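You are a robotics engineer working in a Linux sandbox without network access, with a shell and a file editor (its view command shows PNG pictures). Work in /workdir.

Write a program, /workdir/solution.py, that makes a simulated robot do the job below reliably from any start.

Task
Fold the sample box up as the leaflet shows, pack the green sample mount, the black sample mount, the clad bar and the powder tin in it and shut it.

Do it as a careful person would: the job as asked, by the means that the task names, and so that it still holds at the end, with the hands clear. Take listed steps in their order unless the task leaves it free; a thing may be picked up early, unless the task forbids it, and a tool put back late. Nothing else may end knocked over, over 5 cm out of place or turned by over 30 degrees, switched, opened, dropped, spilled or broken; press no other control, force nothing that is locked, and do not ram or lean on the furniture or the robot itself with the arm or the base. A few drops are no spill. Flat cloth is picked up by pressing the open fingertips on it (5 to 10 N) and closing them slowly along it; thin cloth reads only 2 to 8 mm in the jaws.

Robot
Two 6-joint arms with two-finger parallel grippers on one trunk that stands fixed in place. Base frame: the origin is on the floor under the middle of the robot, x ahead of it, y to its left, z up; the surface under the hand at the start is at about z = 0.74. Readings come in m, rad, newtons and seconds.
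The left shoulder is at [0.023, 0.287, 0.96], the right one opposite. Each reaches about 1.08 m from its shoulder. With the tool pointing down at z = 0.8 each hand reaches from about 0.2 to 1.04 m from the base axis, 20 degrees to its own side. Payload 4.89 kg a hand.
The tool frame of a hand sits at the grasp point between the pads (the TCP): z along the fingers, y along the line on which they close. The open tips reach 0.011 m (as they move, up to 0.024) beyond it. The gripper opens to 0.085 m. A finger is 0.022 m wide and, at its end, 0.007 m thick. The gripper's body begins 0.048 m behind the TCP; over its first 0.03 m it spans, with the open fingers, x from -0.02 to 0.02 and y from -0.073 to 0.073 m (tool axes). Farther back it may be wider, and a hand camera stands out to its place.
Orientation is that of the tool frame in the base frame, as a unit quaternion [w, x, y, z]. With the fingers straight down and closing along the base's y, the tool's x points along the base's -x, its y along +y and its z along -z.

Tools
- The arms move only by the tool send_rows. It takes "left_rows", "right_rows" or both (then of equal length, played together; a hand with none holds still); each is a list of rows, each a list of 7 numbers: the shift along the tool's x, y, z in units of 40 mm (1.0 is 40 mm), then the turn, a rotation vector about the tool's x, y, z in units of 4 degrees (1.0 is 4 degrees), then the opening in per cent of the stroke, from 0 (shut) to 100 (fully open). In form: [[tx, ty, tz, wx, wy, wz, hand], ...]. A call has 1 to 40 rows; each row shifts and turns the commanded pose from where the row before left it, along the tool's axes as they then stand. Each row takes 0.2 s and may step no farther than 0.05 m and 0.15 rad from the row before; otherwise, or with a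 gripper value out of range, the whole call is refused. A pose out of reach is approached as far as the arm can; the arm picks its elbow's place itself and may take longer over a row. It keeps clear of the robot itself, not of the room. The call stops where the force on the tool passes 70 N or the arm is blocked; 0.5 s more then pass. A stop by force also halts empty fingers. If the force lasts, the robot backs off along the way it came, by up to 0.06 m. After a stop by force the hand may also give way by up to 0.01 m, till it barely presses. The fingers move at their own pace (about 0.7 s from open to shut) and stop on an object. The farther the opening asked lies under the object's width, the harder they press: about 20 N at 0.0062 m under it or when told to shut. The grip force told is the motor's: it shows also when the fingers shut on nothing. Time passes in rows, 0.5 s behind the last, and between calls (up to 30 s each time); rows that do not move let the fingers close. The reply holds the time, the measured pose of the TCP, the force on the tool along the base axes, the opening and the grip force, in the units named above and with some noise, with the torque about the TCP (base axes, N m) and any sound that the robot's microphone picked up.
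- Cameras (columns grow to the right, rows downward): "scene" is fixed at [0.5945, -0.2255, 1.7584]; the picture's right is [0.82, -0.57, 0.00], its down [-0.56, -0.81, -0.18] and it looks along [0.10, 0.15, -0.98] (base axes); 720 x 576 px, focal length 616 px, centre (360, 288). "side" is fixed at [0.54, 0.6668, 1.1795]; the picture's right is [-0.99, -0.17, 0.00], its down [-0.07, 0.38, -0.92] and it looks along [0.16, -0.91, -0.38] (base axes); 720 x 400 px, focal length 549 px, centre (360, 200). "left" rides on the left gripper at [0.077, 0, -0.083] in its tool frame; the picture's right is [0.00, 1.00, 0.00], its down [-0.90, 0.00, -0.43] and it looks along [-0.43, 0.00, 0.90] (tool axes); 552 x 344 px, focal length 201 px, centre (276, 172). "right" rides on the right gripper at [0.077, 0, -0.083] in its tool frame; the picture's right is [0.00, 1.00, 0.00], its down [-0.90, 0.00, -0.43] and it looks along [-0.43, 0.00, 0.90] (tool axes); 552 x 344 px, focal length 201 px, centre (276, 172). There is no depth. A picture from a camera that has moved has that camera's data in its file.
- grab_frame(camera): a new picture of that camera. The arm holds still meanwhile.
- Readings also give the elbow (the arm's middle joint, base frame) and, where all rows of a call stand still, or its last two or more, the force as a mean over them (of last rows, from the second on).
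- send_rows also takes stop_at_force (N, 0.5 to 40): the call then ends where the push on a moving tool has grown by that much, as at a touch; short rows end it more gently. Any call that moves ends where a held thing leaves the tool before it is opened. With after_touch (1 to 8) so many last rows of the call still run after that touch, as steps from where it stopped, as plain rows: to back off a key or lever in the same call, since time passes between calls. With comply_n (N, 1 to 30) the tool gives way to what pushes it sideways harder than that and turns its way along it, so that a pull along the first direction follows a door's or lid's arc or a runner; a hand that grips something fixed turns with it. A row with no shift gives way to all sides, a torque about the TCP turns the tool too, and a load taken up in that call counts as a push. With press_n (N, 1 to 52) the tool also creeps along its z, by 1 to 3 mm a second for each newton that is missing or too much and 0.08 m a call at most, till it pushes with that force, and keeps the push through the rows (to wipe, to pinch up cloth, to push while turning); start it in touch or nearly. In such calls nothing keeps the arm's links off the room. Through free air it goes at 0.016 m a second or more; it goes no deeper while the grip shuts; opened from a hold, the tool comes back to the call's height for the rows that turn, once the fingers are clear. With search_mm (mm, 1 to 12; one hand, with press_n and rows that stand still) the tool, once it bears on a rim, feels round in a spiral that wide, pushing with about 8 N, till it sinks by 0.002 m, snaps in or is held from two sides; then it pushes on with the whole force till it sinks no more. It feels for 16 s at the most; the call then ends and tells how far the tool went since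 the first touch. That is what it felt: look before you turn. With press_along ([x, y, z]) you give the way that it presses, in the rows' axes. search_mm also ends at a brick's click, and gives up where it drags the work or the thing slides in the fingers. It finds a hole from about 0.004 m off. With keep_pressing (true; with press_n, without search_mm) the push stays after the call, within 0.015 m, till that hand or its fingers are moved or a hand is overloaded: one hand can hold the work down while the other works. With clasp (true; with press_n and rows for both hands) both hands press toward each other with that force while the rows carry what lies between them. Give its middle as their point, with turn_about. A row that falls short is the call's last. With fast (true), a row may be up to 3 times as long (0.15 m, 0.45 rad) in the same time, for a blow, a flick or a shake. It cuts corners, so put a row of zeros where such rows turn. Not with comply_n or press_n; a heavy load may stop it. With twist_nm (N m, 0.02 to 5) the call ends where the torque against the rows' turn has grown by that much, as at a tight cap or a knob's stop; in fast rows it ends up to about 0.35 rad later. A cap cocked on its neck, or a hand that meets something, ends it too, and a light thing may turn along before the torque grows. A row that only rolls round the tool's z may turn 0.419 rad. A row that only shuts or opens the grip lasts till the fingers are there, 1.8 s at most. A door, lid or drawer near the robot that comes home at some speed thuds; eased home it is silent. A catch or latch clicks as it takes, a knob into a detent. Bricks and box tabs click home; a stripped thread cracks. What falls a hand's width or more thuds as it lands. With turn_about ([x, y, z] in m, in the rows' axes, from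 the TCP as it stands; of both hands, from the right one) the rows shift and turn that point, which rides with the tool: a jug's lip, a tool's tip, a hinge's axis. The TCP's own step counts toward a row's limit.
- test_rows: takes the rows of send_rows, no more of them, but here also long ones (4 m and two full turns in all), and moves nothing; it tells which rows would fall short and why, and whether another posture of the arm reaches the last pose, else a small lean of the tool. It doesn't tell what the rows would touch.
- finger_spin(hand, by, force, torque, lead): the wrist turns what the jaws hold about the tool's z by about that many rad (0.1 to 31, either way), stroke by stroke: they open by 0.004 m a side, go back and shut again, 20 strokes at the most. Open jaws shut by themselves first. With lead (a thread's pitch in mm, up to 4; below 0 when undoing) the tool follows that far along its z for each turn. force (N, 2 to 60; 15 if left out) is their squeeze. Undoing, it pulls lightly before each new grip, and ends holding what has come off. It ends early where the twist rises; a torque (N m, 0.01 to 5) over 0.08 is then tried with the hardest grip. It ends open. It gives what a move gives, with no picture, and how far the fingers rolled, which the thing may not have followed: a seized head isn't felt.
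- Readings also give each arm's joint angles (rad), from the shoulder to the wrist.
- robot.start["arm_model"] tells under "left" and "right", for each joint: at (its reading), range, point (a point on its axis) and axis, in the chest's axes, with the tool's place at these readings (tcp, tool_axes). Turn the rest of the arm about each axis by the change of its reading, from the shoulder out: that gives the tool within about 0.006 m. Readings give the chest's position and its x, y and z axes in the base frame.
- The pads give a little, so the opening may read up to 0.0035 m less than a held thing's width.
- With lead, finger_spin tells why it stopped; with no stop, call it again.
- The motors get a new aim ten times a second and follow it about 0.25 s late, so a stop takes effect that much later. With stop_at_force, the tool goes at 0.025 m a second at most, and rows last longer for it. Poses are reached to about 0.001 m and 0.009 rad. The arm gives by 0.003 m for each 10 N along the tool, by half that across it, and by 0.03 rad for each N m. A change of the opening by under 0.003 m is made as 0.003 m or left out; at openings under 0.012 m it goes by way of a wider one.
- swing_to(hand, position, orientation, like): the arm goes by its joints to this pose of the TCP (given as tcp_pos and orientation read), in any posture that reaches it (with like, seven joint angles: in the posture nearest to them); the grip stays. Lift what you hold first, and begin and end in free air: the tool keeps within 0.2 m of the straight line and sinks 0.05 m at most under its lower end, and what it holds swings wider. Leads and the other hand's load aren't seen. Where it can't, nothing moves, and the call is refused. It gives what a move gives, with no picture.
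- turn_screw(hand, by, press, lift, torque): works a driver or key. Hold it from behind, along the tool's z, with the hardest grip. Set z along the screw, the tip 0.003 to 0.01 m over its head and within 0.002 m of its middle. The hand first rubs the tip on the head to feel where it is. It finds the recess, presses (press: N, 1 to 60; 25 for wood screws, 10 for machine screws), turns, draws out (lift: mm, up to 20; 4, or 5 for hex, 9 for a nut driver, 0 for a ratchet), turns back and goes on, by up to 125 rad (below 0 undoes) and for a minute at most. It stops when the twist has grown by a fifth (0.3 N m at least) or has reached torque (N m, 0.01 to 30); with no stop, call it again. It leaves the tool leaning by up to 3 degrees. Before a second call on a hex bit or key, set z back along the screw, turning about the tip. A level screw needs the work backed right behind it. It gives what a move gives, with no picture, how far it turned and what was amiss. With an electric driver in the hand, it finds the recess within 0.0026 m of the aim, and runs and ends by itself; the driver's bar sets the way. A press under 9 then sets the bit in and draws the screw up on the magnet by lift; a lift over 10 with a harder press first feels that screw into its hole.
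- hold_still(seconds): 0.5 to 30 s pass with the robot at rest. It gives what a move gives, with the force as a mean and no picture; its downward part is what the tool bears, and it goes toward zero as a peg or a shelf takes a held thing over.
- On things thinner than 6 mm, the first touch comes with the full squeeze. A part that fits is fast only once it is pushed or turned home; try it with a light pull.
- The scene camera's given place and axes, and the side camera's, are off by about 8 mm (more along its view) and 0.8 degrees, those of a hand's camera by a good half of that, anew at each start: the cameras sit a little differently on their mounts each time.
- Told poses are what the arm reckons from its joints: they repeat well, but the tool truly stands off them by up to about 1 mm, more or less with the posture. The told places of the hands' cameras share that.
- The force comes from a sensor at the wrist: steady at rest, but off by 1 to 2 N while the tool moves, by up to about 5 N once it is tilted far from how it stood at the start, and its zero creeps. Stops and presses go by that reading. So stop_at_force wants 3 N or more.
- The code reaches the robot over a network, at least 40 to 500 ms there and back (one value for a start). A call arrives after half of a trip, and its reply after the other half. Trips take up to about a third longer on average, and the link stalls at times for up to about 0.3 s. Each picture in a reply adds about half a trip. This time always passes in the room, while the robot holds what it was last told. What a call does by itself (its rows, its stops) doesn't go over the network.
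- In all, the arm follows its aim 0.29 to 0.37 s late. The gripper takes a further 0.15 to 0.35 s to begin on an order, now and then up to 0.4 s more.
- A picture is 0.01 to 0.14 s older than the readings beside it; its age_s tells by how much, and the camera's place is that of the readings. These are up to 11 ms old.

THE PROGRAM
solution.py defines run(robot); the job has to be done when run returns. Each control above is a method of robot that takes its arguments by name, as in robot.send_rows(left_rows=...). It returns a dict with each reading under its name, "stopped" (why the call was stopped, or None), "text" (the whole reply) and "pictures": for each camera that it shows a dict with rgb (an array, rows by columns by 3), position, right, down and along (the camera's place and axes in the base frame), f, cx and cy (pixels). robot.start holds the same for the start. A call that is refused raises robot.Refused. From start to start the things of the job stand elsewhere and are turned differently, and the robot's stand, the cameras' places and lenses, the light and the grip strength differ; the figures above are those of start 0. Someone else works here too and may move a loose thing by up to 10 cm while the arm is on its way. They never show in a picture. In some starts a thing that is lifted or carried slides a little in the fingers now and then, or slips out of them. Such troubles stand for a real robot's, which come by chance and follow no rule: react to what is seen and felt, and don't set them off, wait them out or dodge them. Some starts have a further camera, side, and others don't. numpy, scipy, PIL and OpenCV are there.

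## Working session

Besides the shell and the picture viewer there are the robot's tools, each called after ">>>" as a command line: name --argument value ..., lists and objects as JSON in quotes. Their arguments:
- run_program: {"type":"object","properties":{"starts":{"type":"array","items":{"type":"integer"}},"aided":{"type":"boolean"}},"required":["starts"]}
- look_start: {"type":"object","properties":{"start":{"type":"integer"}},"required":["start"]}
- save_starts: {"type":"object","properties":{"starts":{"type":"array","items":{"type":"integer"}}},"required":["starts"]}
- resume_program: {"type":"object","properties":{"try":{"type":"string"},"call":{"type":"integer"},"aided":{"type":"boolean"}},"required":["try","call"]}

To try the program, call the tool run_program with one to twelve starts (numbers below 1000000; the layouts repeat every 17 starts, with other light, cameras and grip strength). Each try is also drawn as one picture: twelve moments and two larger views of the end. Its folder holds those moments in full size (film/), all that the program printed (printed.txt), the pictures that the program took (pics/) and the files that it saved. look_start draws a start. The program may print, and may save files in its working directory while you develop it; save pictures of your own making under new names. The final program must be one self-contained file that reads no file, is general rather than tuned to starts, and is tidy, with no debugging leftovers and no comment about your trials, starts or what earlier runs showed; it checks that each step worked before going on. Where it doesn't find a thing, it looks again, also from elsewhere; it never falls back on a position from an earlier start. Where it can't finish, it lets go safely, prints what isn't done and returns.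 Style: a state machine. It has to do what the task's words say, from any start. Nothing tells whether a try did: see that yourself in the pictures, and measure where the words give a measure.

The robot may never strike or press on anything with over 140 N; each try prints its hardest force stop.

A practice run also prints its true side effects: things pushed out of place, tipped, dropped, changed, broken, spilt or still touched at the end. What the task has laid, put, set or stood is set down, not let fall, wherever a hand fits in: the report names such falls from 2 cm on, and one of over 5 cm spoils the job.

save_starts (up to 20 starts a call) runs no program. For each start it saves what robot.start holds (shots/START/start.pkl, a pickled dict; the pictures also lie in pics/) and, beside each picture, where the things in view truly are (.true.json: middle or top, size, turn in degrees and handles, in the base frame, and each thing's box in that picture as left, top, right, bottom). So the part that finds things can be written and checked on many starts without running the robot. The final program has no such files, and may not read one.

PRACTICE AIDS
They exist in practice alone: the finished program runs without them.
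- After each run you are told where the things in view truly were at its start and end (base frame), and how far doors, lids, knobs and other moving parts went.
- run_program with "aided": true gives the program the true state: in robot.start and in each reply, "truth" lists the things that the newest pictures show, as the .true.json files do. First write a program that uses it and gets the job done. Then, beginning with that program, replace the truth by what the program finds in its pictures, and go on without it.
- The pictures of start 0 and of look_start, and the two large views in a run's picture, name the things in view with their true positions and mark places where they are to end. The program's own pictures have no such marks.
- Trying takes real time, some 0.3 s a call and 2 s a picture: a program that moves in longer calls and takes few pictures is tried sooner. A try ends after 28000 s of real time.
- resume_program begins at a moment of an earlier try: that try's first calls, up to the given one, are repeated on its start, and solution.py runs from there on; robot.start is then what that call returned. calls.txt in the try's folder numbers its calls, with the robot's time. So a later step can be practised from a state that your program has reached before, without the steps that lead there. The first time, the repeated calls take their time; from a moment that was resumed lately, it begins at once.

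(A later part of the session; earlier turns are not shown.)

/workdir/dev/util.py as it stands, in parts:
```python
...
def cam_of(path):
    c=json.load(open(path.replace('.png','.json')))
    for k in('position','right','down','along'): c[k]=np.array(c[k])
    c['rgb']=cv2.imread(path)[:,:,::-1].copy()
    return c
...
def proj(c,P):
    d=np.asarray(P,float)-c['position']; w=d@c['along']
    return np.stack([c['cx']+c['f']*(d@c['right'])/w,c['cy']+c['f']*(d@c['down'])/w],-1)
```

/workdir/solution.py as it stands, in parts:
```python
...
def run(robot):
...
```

```bash
cd /workdir; cat dev/kin.py dev/util.py dev/mk.sh dev/mont.py
```

```text
import numpy as np, pickle
from scipy.spatial.transform import Rotation as Rot
S=pickle.load(open('/workdir/shots/8/start.pkl','rb'))
IDX=[0,1,3,4,5,6]
def rodr(a,t):
    K=np.array([[0,-a[2],a[1]],[a[2],0,-a[0]],[-a[1],a[0],0]]); return np.eye(3)+np.sin(t)*K+(1-np.cos(t))*K@K
class Arm:
    def __init__(s,h,start=S):
        m=start['arm_model'][h]; c=np.array([0,0,0.96]); s.h=h
        s.q0=np.array(m['at'])[IDX]; s.P=np.array(m['point'])[IDX]+c; s.A=np.array(m['axis'])[IDX]; s.A/=np.linalg.norm(s.A,axis=1)[:,None]
        s.lim=np.array(m['range'])[IDX]; s.tcp=np.array(m['tcp'])+c; s.R=np.array(m['tool_axes']).T
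        u,_,v=np.linalg.svd(s.R); s.R=u@v
    def fk(s,q):
        R=np.eye(3); t=np.zeros(3); P=[];A=[]
        for i in range(6):
            p=R@s.P[i]+t; a=R@s.A[i]; P.append(p);A.append(a)
            Q=rodr(a,q[i]-s.q0[i]); R=Q@R; t=Q@(t-p)+p
        return R@s.tcp+t,R@s.R,np.array(P),np.array(A)
    def ik(s,p,R,q,it=30):
        q=q.copy()
        for _ in range(it):
            p0,R0,P,A=s.fk(q)
            e=np.r_[p-p0,0.3*Rot.from_matrix(R@R0.T).as_rotvec()]
            if np.abs(e).max()<2e-5: break
            J=np.vstack([np.cross(A,p0-P).T,0.3*A.T])
            dq=J.T@np.linalg.solve(J@J.T+1e-5*np.eye(6),e); dq*=min(1,0.3/np.abs(dq).max())
            q=np.clip(q+dq,s.lim[:,0],s.lim[:,1])
        return q,np.linalg.norm(e)
    def balls(s,q,g=0):
        p,R,P,A=s.fk(q); out=[]
        def cap(a,b,r,n):
            k=int(np.linalg.norm(b-a)/(r*0.6))+2
            for t in np.linspace(0,1,k): out.append((*(a+(b-a)*t),r,n))
        n=(P[1]-P[0]); n/=np.linalg.norm(n)
        cap(P[1],P[2]+n*0.131,0.058,0); cap(P[2]+n*0.131,P[2]-n*0.02,0.058,0)
        cap(P[2],P[3],0.042,1); cap(P[3]-n*0.015,P[4],0.04,2)
        w=p-R[:,2]*0.242; d=(w-P[4])/np.linalg.norm(w-P[4])
        cap(P[4]-d*0.03,w,0.04,2); cap(w-R[:,2]*0.025,p-R[:,2]*0.11,0.04,3)
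        hw=0.025+0.036*g/100
        for sg in(-1,1):
            cap(p+R@[0,sg*0.035,-0.075],p+R@[0,sg*(hw+0.008),-0.05],0.02,4); cap(p+R@[0,sg*hw,-0.035],p+R@[0,sg*(0.0427*g/100+0.004),0.005],0.012,5)
        cap(p+R@[0.077,-0.012,-0.09],p+R@[0.077,0.012,-0.09],0.018,4); cap(p+R@[0.03,0,-0.12],p+R@[0.077,0,-0.11],0.01,4)
        return np.array(out)
def gap(a,b):
    d=np.linalg.norm(a[:,None,:3]-b[None,:,:3],axis=2)-a[:,None,3]-b[None,:,3]
    i,j=np.unravel_index(d.argmin(),d.shape); return d.min(),int(a[i,4]),int(b[j,4])
import numpy as np, json, pickle, cv2
def cam_of(path):
    c=json.load(open(path.replace('.png','.json')))
    for k in('position','right','down','along'): c[k]=np.array(c[k])
    c['rgb']=cv2.imread(path)[:,:,::-1].copy()
    return c
def ray(c,u,v):
    return c['along']+c['right']*(u-c['cx'])/c['f']+c['down']*(v-c['cy'])/c['f']
def onz(c,u,v,z):
    d=ray(c,u,v); return c['position']+d*(z-c['position'][2])/d[2]
def proj(c,P):
    d=np.asarray(P,float)-c['position']; w=d@c['along']
    return np.stack([c['cx']+c['f']*(d@c['right'])/w,c['cy']+c['f']*(d@c['down'])/w],-1)
#!/bin/bash
cat /workdir/dev/lib.py - > /workdir/solution.py
import sys
from PIL import Image, ImageDraw
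# mont.py out cols scale files...
out=sys.argv[1]; cols=int(sys.argv[2]); sc=float(sys.argv[3]); fs=sys.argv[4:]
ims=[Image.open(f).convert('RGB') for f in fs]
ims=[i.resize((int(i.width*sc),int(i.height*sc)),Image.LANCZOS) for i in ims]
w=max(i.width for i in ims);h=max(i.height for i in ims)
W=Image.new('RGB',(w*cols,h*((len(ims)+cols-1)//cols)))
for j,i in enumerate(ims):
    ImageDraw.Draw(i).text((3,3),fs[j].split('/')[-1],fill=(255,255,0))
    W.paste(i,((j%cols)*w,(j//cols)*h))
W.save(out)
```

```bash
cd /workdir; for r in 014 015 018 019 020 021 022 029 030 032 035; do echo "=== $r"; python3 - <<E
s=open('runs/${r}_start8/solution.py').read()
print(s[s.rfind('def run(robot)'):])
E
done
```

```text
=== 014
def run(robot):
    b=Bot(robot); b.setbox(0.570,-0.135,13.3)
    b.go(left=[b.W([0,45,150],down(90),0)],right=[b.W([0,-135,150],down(-90),0)])
    hold(b,'left',0,45,90)
    side(b,'right',-1)
    release(b,'left'); b.go(left=[b.W([0,150,80],down(90),0)]); rebox(b)
    hold(b,'right',0,-45,-90)
    side(b,'left',1)
    rebox(b)
    ear(b,'left',1,1); ear(b,'left',-1,1)
    release(b,'right'); b.go(right=[b.W([0,-150,80],down(-90),0)]); rebox(b)
    hold(b,'left',0,45,90)
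    ear(b,'right',1,-1); ear(b,'right',-1,-1)
    b.snap('scene','left','right')

=== 015
def run(robot):
    b=Bot(robot); b.setbox(0.5773,-0.1378,13.3)
    nudge(b,'right',-1)
    release(b,'left')
    hold(b,'right',0,-45,-90)
    nudge(b,'left',1)
    release(b,'right'); b.go(right=[b.W([-160,-40,80],down(-90),0)])
    rebox(b)
    hold(b,'left',35,45,90,n=50)
    h='right'; g=60; half=0.0427*g/100
    R=down(-90); sg=np.sign((R.T@X)[1])
    off=np.array([0,sg*(half+0.007),tipz(g)])
    F=Flap(b,(-76.5,-5),(-1,0),R,off,g)
    edge(b,h,F,83)
    b.go(tag='pre',right=[3,F.P(83-5,0.2)])
    for th in (5,10,15,20,25,30):
        b.go(tag='pry',right=[3,F.A(th,77,-1.3)])
    b.snap('right','left')

=== 018
def run(robot):
    b=Bot(robot); b.setbox(0.577,-0.138,13.3)
    release(b,'left',10)
    R=down(90,90,12)
    b.go(left=[b.W([35,30,8],R,0)])
    al=[float(v) for v in b.R['left'].T@-Z]
    b.go(tag='drag',press_n=8,press_along=al,left=[b.W([35,30,8],R,0)]*5+[6,b.W([-10,30,8],R,0)])
    b.sync('left'); b.rel('left',[0,0,20]); b.sync('left')
    b.snap('scene'); t=b.truebox(); print(t)
    b.setbox(t['centre'][0],t['centre'][1],t['yaw']+90)
    hold(b,'left',35,45,90,n=50,z=20)
    h='right'
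    F=Flap(b,(-76.5,0),(-1,0))
    b.go(right=[F.P(95,80)])
    edge(b,h,F,83,-6)
    Q=lambda th,r,ov:F.P(r*np.cos(np.radians(th)),r*np.sin(np.radians(th))-ov)
    b.go(tag='pre',right=[3,Q(0,79,6)])
    for th,r,ov in [(10,79,6),(20,79,6),(30,79,6),(40,79,6),(50,79,6),(60,79,7),(70,79,8),(80,79,9),(90,79,10),(100,79,11)]:
        b.go(tag='arc%d'%th,right=[3.5,Q(th,r,ov)])
    P=lambda x,z:F.P(-76.5-x,z)
    for x,z in [(-52,65),(-42,59),(-34,53),(-30,46),(-28,40),(-28,34),(-28,28),(-30,22),(-32,17)]:
        b.go(tag='roll',right=[5,P(x,z)])
    b.wait(5)
    b.snap('left')
    b.go(tag='up',right=[10,P(-24,45),P(-50,70),P(-100,85)])
    b.snap('left')

=== 019
def run(robot):
    b=Bot(robot); b.setbox(0.547,-0.146,14)
    S=lambda A,B:straddle(b,A,B)
    b.go(tag='to',right=[S((-125,80),(-70,112)),15,S((-112,28),(-57,60))])
    for A,B in [((-95,28),(-40,60)),((-79,28),(-26,60)),((-79,28),(-40,54)),((-79,28),(-40,42)),((-79,27),(-43,28)),((-79,20),(-48,20)),((-79,15),(-54,15)),((-78,12),(-60,12)),((-78,11),(-66,11)),((-74,11),(-72,11))]:
        b.go(tag='st',right=[4,S(A,B),S(A,B)])
    b.wait(2)
    b.snap('left')
    b.go(tag='open',right=[S((-88,11),(-58,11))]*3+[15,S((-88,70),(-58,70))])
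    b.snap('left','right','scene')

=== 020
def run(robot):
    b=Bot(robot); b.setbox(0.547,-0.146,14)
    b.g['right']=2.3
    b.wait(0.5)
    b.rel('right',[0,0,0.01])
    for i in range(9):
        b.rel('right',[0,0,1.5]); 
    b.wait(2)
    print(b.last['text'])
    b.snap('left')
    b.rel('right',[0,0,0.01],g=40)
    b.rel('right',[0,0,60])
    b.snap('left','right')

=== 021
def run(robot):
    b=Bot(robot); b.setbox(0.547,-0.1465,14)
    R=down(-90)
    b.go(right=[b.W([-71,0,70],R,0)]*3+[b.W([-71,0,48],R,0)])
    for z in (44,43,42,41,40,38,36,34,32):
        b.go(right=[b.W([-71,0,z],R,0)])
    b.wait(5)
    b.go(right=[b.W([-71,0,80],R,0)])
    b.wait(3)
    b.snap('left','right')

=== 022
def run(robot):
    b=Bot(robot); b.setbox(0.547,-0.1465,14)
    S=lambda A,B:straddle(b,A,B)
    b.go(tag='to',right=[S((-88,70),(-58,70))]*3+[15,S((-88,13),(-58,13))])
    b.snap('right')
    b.go(tag='sq',right=[S((-74,13),(-72,13))]*6)
    for i in range(7):
        b.rel('right',[0,0,-1.5]); 
    b.wait(3)
    print(b.last['text'][-300:])
    b.snap('right')
    b.rel('right',[0,0,0.01],g=40)
    b.rel('right',[0,0,70])
    b.snap('right')

=== 029
def run(robot):
    b=Bot(robot); b.setbox(0.537,-0.139,14)
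    R=down(180,180,20); BACK=np.array([-0.011,0,tipz(0)])
    b.snap('scene')
    b.rel('left',[0,0,8],step=0.004); b.sync('left')
    b.go(left=[3,b.W([-74,45,56],R,0,BACK),b.W([-62,45,54],R,0,BACK)]); show(b,'flap','lid'); print(b.loc('left',BACK))
    b.go(right=[3,lidpt(b,90,80,100,0)]); show(b,'flap','lid')
    b.go(left=[5,b.W([-85,45,60],R,0,BACK)]); show(b,'flap','lid')
    for l in (84,87,90,91.5):
        b.go(tag=str(l),right=[3,lidpt(b,90,l,100,0)]); show(b,'flap','lid')
        if b.force('right')[2]>15: break
    b.snap('scene','side')
    b.wait(7)
    b.rel('right',[0,0,10],step=0.004)
    b.rel('right',[0,0,80],step=0.008)
    b.snap('scene','side')
    b.wait(5)
    b.snap('scene','side')

=== 030
def run(robot):
    b=Bot(robot); b.setbox(0.547,-0.1465,14)
    release(b,'left',70)
    b.go(left=[b.W([150,40,80],down(90,135,15),0)],right=[b.W([60,-110,90],down(-90),0),b.W([195,-135,80],down(-90),0)])
    hold(b,'left',150,40,90,15,n=50,to=135)
    F=Flap(b,(195,-87),(0,-1))
    fold2(b,'right',F,31,115)
    F.R=down(-90,-90,35)
    b.go(right=[F.P(36,60),F.P(36,20)])
    for th in (45,65,70,75,80,85,90,95,100,105,100,95,90,85,80,75,70,65,60,45):
        b.go(tag=str(th),right=[5]+[F.A(th,24)]*6); print('    ',ang(b,'right lid wing'))
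    b.go(right=[F.P(36,20),F.P(36,70)])
    F=Flap(b,(256,-40),(1,0),R=down(180),off=FRONT)
    b.go(right=[F.P(36,70)])
    fold(b,'right',F,30.5,172)
    release(b,'left',70)
    b.go(left=[b.W([195,135,80],down(90),0)],right=[b.W([150,-35,80],down(-90),0)])
    b.snap('scene'); t=b.truebox(); b.setbox(t['centre'][0],t['centre'][1],t['yaw']+90)
    hold(b,'right',150,-35,-90,12,n=50)
    fold2(b,'left',Flap(b,(195,87),(0,1)),31,115)
    release(b,'right',70)
    b.go(left=[b.W([-30,35,90],down(135,150,20),0)])
    b.snap('scene'); t=b.truebox(); b.setbox(t['centre'][0],t['centre'][1],t['yaw']+90); print(t)
    hold(b,'left',-30,35,135,20,n=30,to=150)
    G=np.array([0,0,tipz(0)-0.010])
    def P(th,g,up=0,r=180-76.5,y=-88):
        a=np.radians(th); n=20.5+up
        return b.W([76.5+r*np.cos(a)-n*np.sin(a),y,1.5+r*np.sin(a)+n*np.cos(a)],down(180,0,30-th*80/94),g,G)
    b.go(right=[P(0,45,70,y=-94),P(0,45,30,y=-94),10,P(0,45,y=-94),P(0,0)]+[P(0,0)]*4)
    b.go(right=[8]+[P(th,0,r=104) for th in (10,20,40,60,75,88,93)])
    b.wait(7)
    b.go(right=[8]+[P(t,0) for t in (85,75,65,50)])
    b.go(right=[P(50,45,y=-94)]*4+[P(50,45,60,y=-94)])
    b.snap('scene','side')

=== 032
def run(robot):
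    b=Bot(robot); b.setbox(0.543,-0.1435,12.3)
    release(b,'left',90)
    b.go(right=[b.W([0,-260,160],down(180),50)])
    pack(b,'left',(0.594,0.137),180,40,(-22,34))
    pack(b,'left',(0.541,0.054),180,40,(35,34))
    b.go(left=[b.W([0,260,160],down(180),50)])
    pack(b,'right',(0.534,-0.432),-110,28,(35,-34),-90)
    pack(b,'right',(0.74,-0.37),180,47,(-22,-34))
    b.go(right=[b.W([0,-260,160],down(180),50)])
    b.snap('scene','side')

=== 035
def run(robot):
    b=Bot(robot); b.setbox(0.543,-0.143,12.3)
    R=down(180,180,20); BACK=np.array([-0.011,0,tipz(0)]); S=112
    b.go(left=[b.W([-71,45,130],R,0,BACK),b.W([-71,45,52],R,0,BACK)],right=[b.W([250,-200,160],down(180,-90,30),50),b.W([250,-80,130],down(180,-90,30),50),vgrip(b,38,0,141,10,-65,ov=22)])
    b.press('left',12)
    for bw,l,d,tilt,ov in [(50,0,141,12,22),(65,0,141,15,22),(80,0,130,25,0),(90,5,125,35,0),(90,20,120,45,0),(90,35,115,45,0),(90,47,S,43,0)]:
        b.go(tag=str((bw,l,d)),right=[8,vgrip(b,bw,l,d,tilt,-65,ov=ov)])
    b.wait(5)
    b.rel('left',[-10,10,25]); b.sync('left')
    b.go(left=[b.W([-80,135,110],down(120,120,20),0),wingpush(b,45,115,S)])
    b.snap('scene','side'); show(b,'lid','flap','wing')
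    b.go(left=[4,wingpush(b,45,103,S)])
    b.go(step=0.004,left=[wingpush(b,45,83,S)],right=[vgrip(b,90,47,S,43,-45)])
    b.snap('scene','side'); show(b,'lid','flap','wing')
    for l in (52,58,65,72):
        b.go(step=0.005,left=[wingpush(b,l-2,83,S)],right=[vgrip(b,90,l,S,90-l,-45)]); show(b,'lid','wing')
    for i in range(3):
        b.go(step=0.005,left=[wingpush(b,70,110,S)],right=[vgrip(b,90,72,S,18,-45,al=0,w=44)])
        if not b.last['stopped']: break
    show(b,'lid','wing')
    b.go(left=[b.W([-20,130,150],down(90,90,20),0)],right=[vgrip(b,90,72,S,18,-45,al=0,w=0)])
    for l in (77,82,87,90,92):
        b.go(tag=str(l),right=[4,vgrip(b,90,l,S,max(0,90-l),-45,al=0,w=0)]); show(b,'flap')
        if b.force('right')[2]>15: break
    b.snap('scene','side')
    b.wait(7)
    b.rel('right',[0,0,10],step=0.004)
    b.rel('right',[0,0,130],step=0.02)
    b.snap('scene','side')
    b.wait(20)
    b.snap('scene','side'); show(b,'lid','flap','wing')
```

View /workdir/start0/pics/000_scene.png

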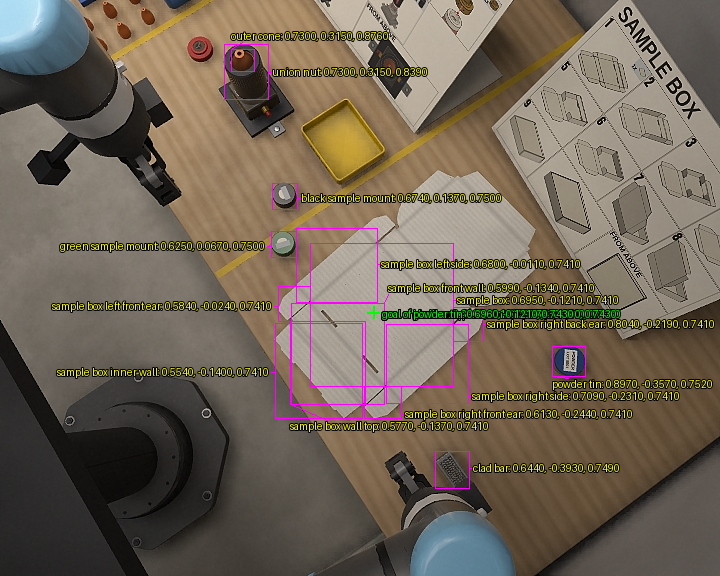

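```bash
cd /workdir; cat > dev/rect.py <<'E'
import sys; sys.path.insert(0,'/workdir/dev')
from util import *
def rect(c,x0=0.3,x1=1.25,y0=-0.75,y1=0.4,s=0.002,z=0.743):
    xs=np.arange(x1,x0,-s); ys=np.arange(y1,y0,-s)
    P=np.stack(np.broadcast_arrays(xs[:,None],ys[None,:],z),-1)
    uv=proj(c,P).astype(np.float32)
    return cv2.remap(c['rgb'],uv[...,0],uv[...,1],cv2.INTER_LINEAR)
if __name__=='__main__':
    for part,ids in enumerate((range(0,9),range(9,17))):
        ims=[]
        for i in ids:
            c=cam_of(f'shots/{i}/pics/000_scene.png'); im=rect(c).copy()
            cv2.putText(im,str(i),(5,25),0,0.8,(255,255,0),2); ims.append(im)
        while len(ims)%3: ims.append(ims[0]*0)
        cv2.imwrite(f'pics/rect{part}.png',np.vstack([np.hstack(ims[k:k+3]) for k in range(0,len(ims),3)])[:,:,::-1])
E
ls shots/0/pics; python3 dev/rect.py; python3 -c "
import json
for t in json.load(open('shots/0/pics/000_scene.true.json'))['things']: print(t)"
```

```text
000_left.json
000_left.png
000_left.true.json
000_right.json
000_right.png
000_right.true.json
000_scene.json
000_scene.png
000_scene.true.json
000_side.json
000_side.png
000_side.true.json
{'name': 'sample box', 'centre': [0.695, -0.121, 0.741], 'size': [0.183, 0.153, 0.003], 'yaw': -82.0, 'tilt': 0, 'foot_top_z': [0.74, 0.743], 'box': [310, 243, 453, 386]}
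{'name': 'green sample mount', 'centre': [0.625, 0.067, 0.75], 'size': [0.04, 0.04, 0.02], 'yaw': -18.0, 'tilt': 0, 'foot_top_z': [0.74, 0.76], 'box': [271, 231, 296, 257]}
{'name': 'sample box inside', 'top': [0.696, -0.121, 0.743], 'size': [0.156, 0.116], 'yaw': -82.0}
{'name': 'black sample mount', 'centre': [0.674, 0.137, 0.75], 'size': [0.04, 0.04, 0.02], 'yaw': 79.0, 'tilt': 0, 'foot_top_z': [0.74, 0.76], 'box': [272, 183, 297, 209]}
{'name': 'clad bar', 'centre': [0.644, -0.393, 0.749], 'size': [0.06, 0.028, 0.018], 'yaw': -89.0, 'tilt': 0, 'foot_top_z': [0.74, 0.758], 'box': [435, 451, 469, 488]}
{'name': 'powder tin', 'centre': [0.897, -0.357, 0.752], 'size': [0.047, 0.047, 0.024], 'yaw': -131.0, 'tilt': 0, 'foot_top_z': [0.74, 0.764], 'box': [552, 346, 585, 376]}
{'name': 'sample box right front ear', 'centre': [0.613, -0.244, 0.741], 'handles': [[0.594, -0.242, 0.741]], 'moves': 'turns', 'axis': [-0.13, 0.99, 0.0], 'pivot': [0.637, -0.242, 0.741], 'now': 0.0, 'shut_open': [90.0, 0.0], 'box': [364, 386, 401, 418]}
{'name': 'sample box right side', 'centre': [0.709, -0.231, 0.741], 'moves': 'turns', 'axis': [-0.99, -0.13, 0.0], 'pivot': [0.707, -0.212, 0.741], 'now': 0.0, 'shut_open': [90.0, 0.0], 'box': [386, 324, 468, 403]}
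{'name': 'outer cone', 'centre': [0.73, 0.315, 0.876], 'size': [0.044, 0.044, 0.034], 'yaw': -90.0, 'tilt': 0, 'foot_top_z': [0.859, 0.893], 'box': [231, 49, 254, 71]}
{'name': 'union nut', 'centre': [0.73, 0.315, 0.839], 'size': [0.058, 0.058, 0.071], 'yaw': -90.0, 'tilt': 0, 'foot_top_z': [0.804, 0.875], 'box': [224, 44, 268, 99]}
{'name': 'sample box inner wall', 'centre': [0.554, -0.14, 0.741], 'handles': [[0.543, -0.141, 0.741]], 'moves': 'turns', 'axis': [-0.13, 0.99, 0.0], 'pivot': [0.573, -0.137, 0.741], 'now': 0.0, 'shut_open': [90.0, 0.0], 'box': [275, 323, 362, 418]}
{'name': 'sample box wall top', 'centre': [0.577, -0.137, 0.741], 'moves': 'turns', 'axis': [-0.13, 0.99, 0.0], 'pivot': [0.58, -0.137, 0.741], 'now': 0.0, 'shut_open': [90.0, 0.0], 'box': [290, 321, 365, 404]}
{'name': 'sample box front wall', 'centre': [0.599, -0.134, 0.741], 'moves': 'turns', 'axis': [-0.13, 0.99, 0.0], 'pivot': [0.619, -0.131, 0.741], 'now': -0.0, 'shut_open': [90.0, 0.0], 'box': [291, 303, 384, 404]}
{'name': 'sample box right back ear', 'centre': [0.804, -0.219, 0.741], 'handles': [[0.82, -0.212, 0.741]], 'moves': 'turns', 'axis': [0.13, -0.99, 0.0], 'pivot': [0.782, -0.222, 0.741], 'now': 0.0, 'shut_open': [90.0, 0.0], 'box': [453, 307, 483, 341]}
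{'name': 'sample box left front ear', 'centre': [0.584, -0.024, 0.741], 'handles': [[0.567, -0.035, 0.741]], 'moves': 'turns', 'axis': [-0.13, 0.99, 0.0], 'pivot': [0.607, -0.02, 0.741], 'now': 0.0, 'shut_open': [90.0, 0.0], 'box': [278, 286, 310, 321]}
{'name': 'sample box left side', 'centre': [0.68, -0.011, 0.741], 'moves': 'turns', 'axis': [0.99, 0.13, 0.0], 'pivot': [0.683, -0.031, 0.741], 'now': 0.0, 'shut_open': [90.0, 0.0], 'box': [296, 228, 377, 302]}
```

View /workdir/pics/rect0.png

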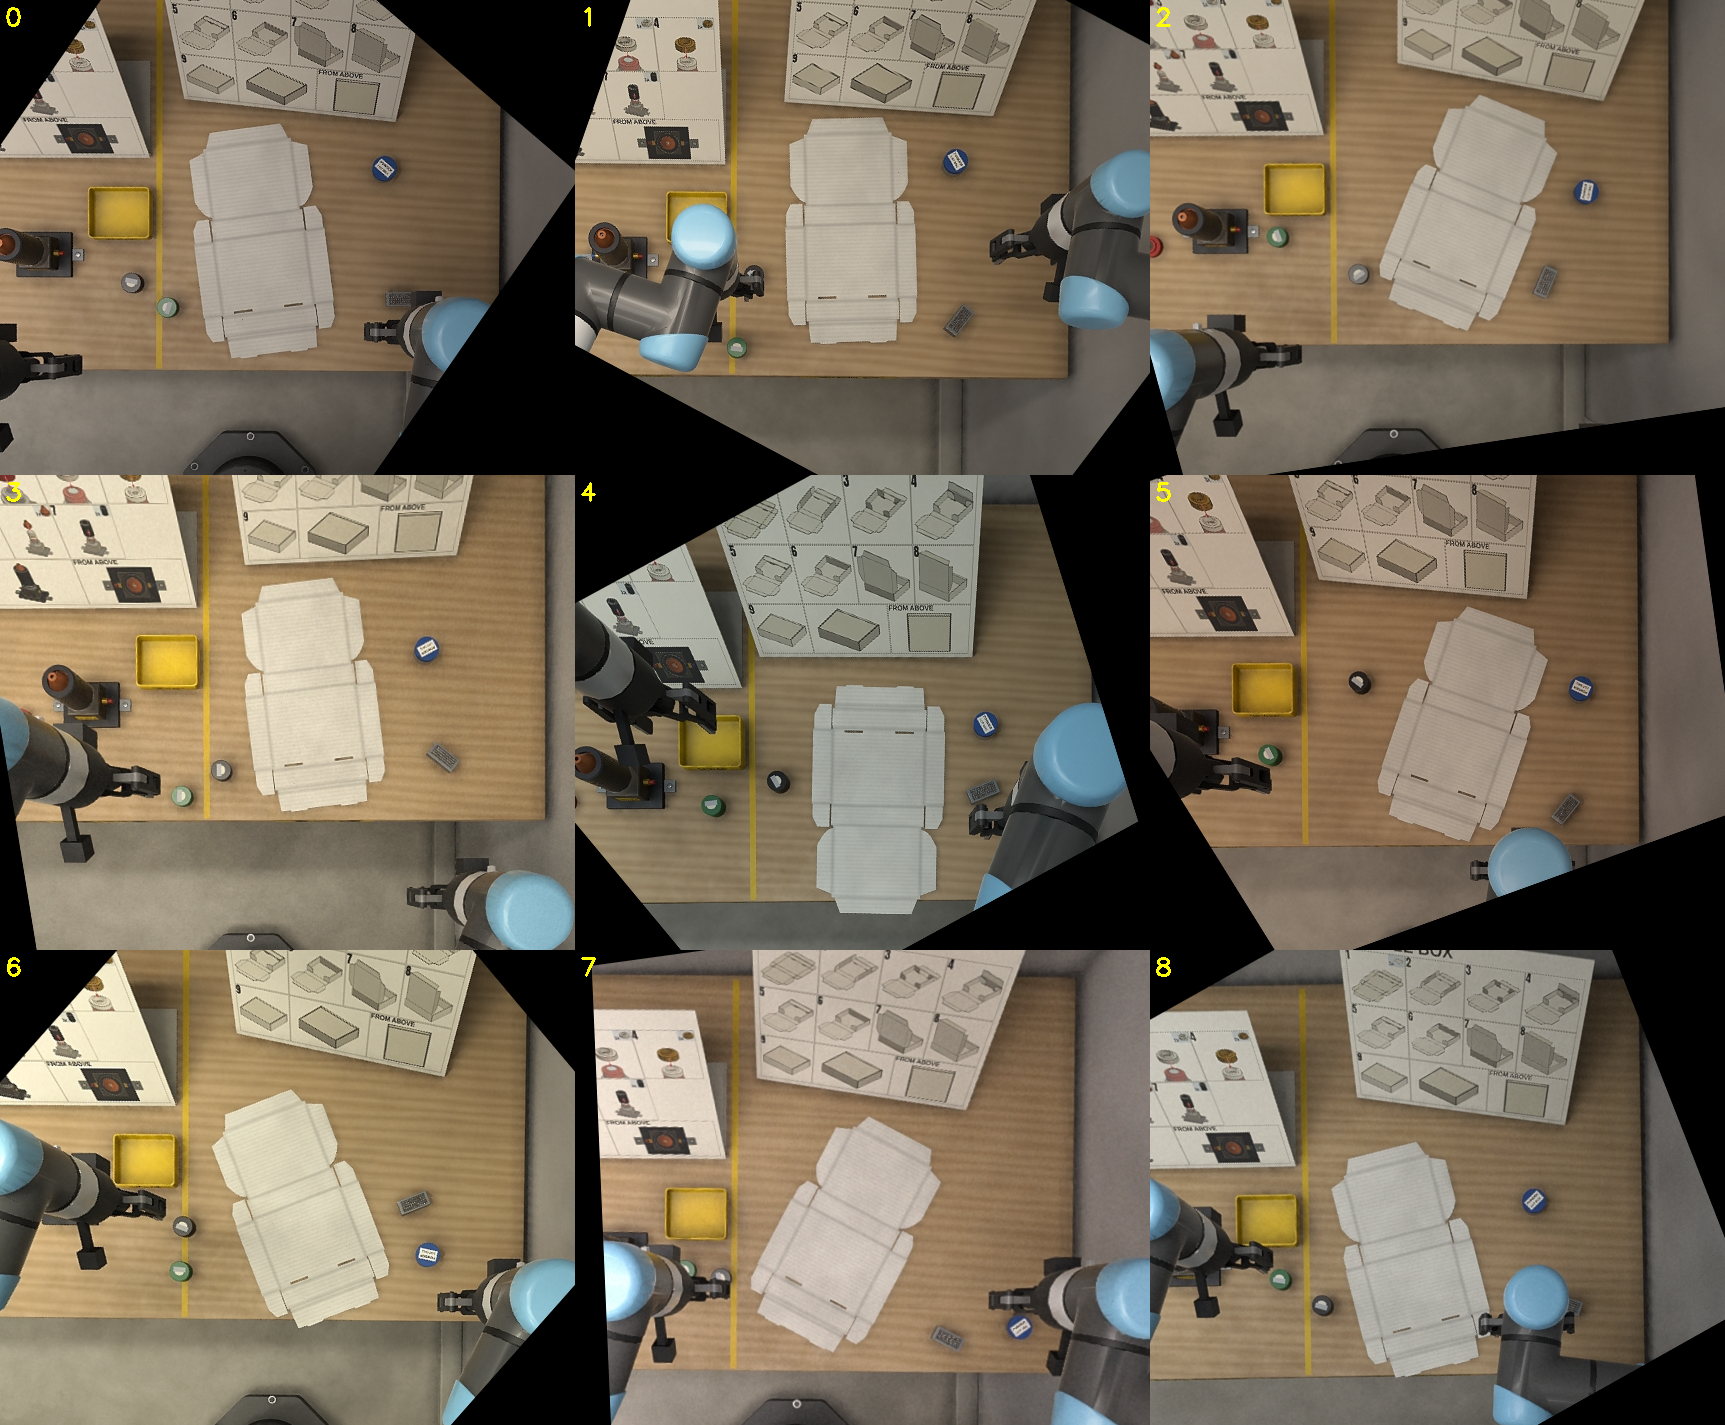

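View /workdir/pics/rect1.png

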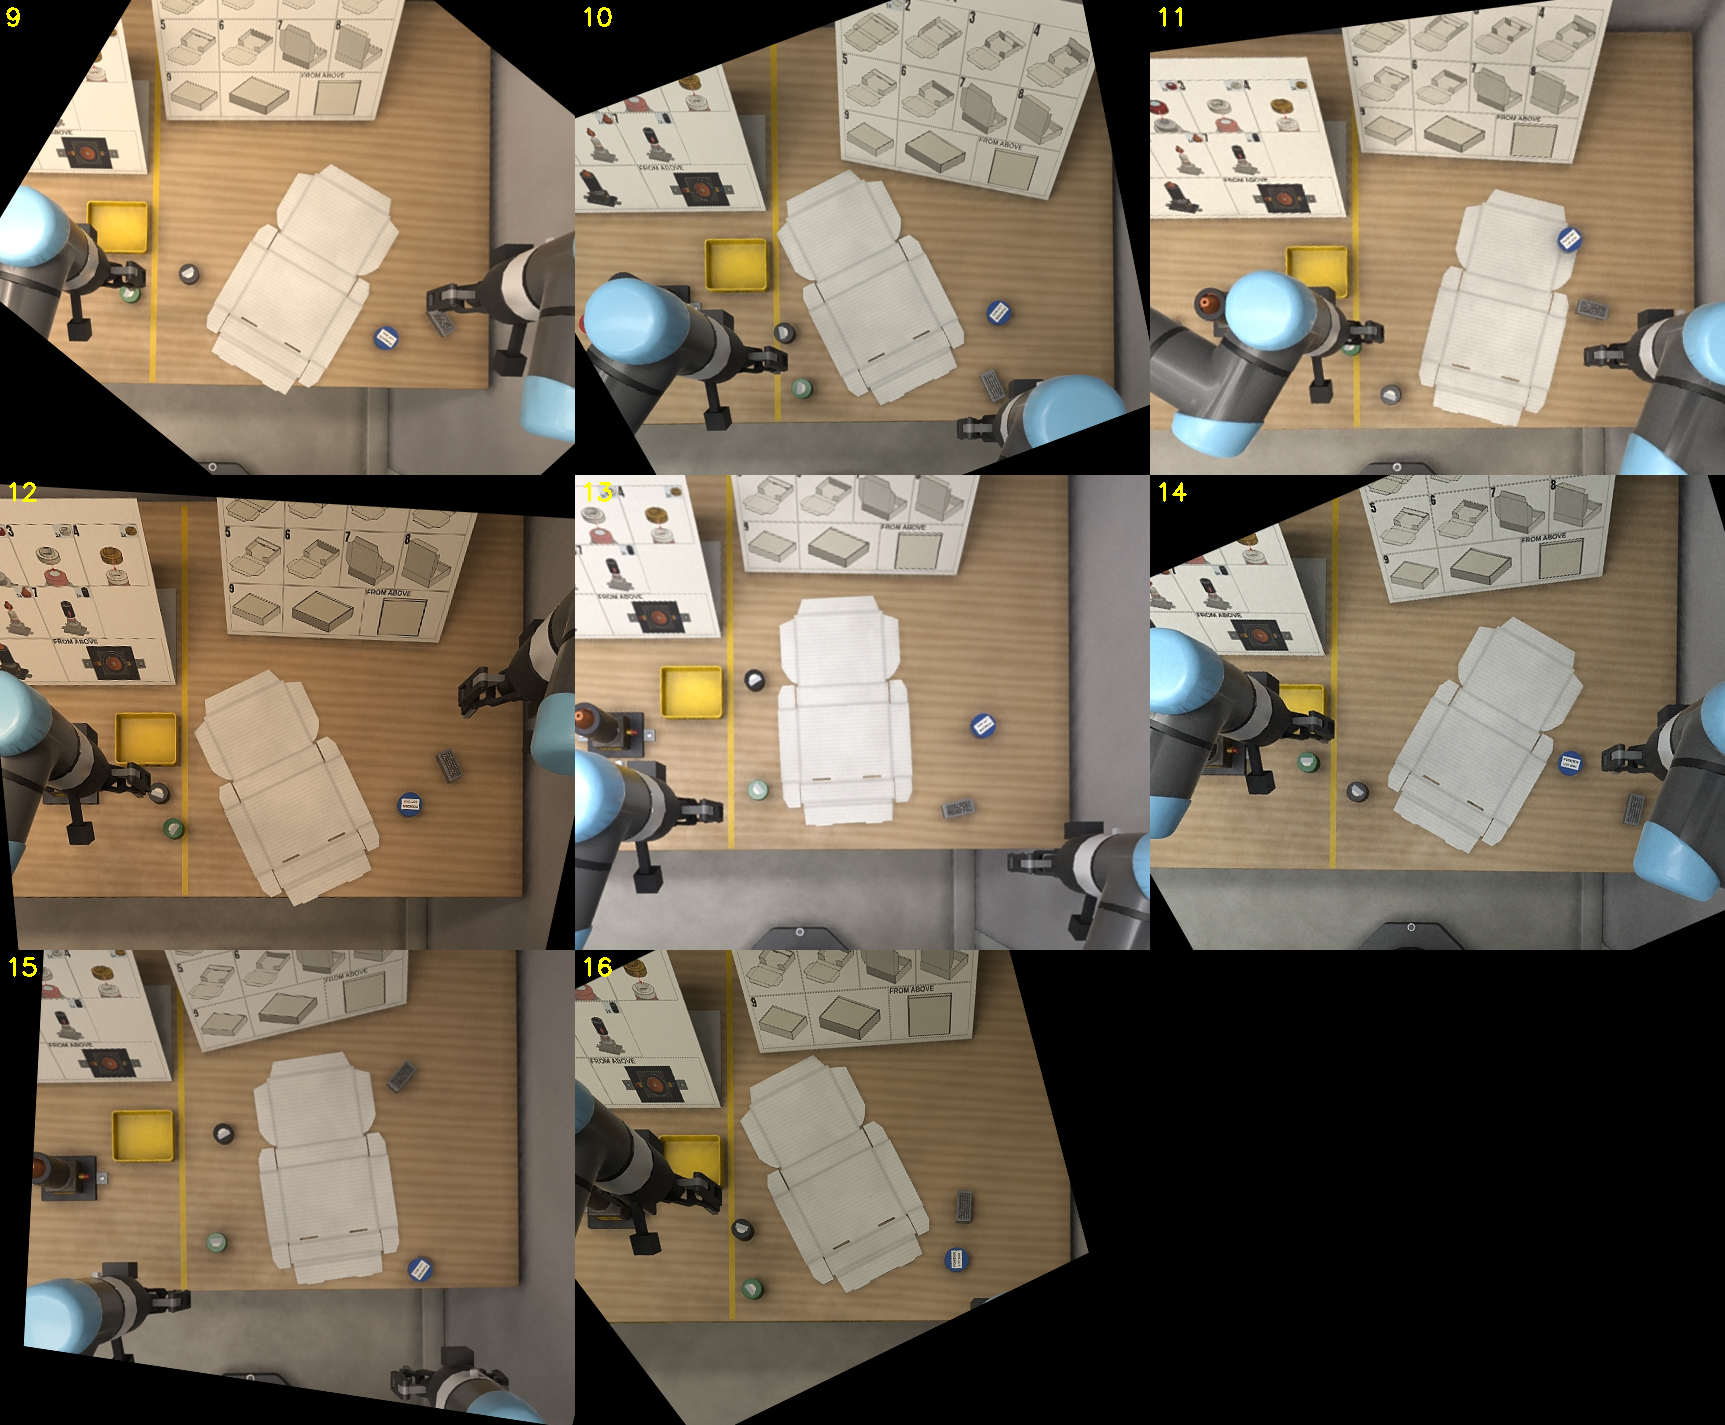

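```bash
cd /workdir; ls runs/014_start8/pics runs/018_start8/pics runs/022_start8/pics runs/030_start8/pics runs/032_start8/pics runs/035_start8/pics | grep -v json | tr '\n' ' '
```

```text
runs/014_start8/pics: 000_left.png 000_right.png 000_scene.png 000_side.png 021_scene.png 038_scene.png 052_scene.png 064_scene.png 065_left.png 066_right.png  runs/018_start8/pics: 091_scene.png 123_left.png 125_left.png  runs/022_start8/pics: 179_right.png 181_right.png 192_right.png 195_right.png  runs/030_start8/pics: 198_right.png 251_scene.png 264_scene.png 274_scene.png 275_side.png  runs/032_start8/pics: 278_side.png 297_scene.png 298_side.png  runs/035_start8/pics: 300_side.png 313_scene.png 314_side.png 317_scene.png 318_side.png 330_scene.png 331_side.png 335_scene.png 336_side.png 338_scene.png 339_side.png 
```

```bash
cd /workdir; python3 dev/mont.py pics/m.png 3 0.9 runs/014_start8/pics/{064_scene,065_left,066_right}.png runs/018_start8/pics/125_left.png runs/022_start8/pics/195_right.png runs/030_start8/pics/274_scene.png runs/032_start8/pics/297_scene.png runs/035_start8/pics/{313_scene,338_scene}.png
```

```text
(no output)
```

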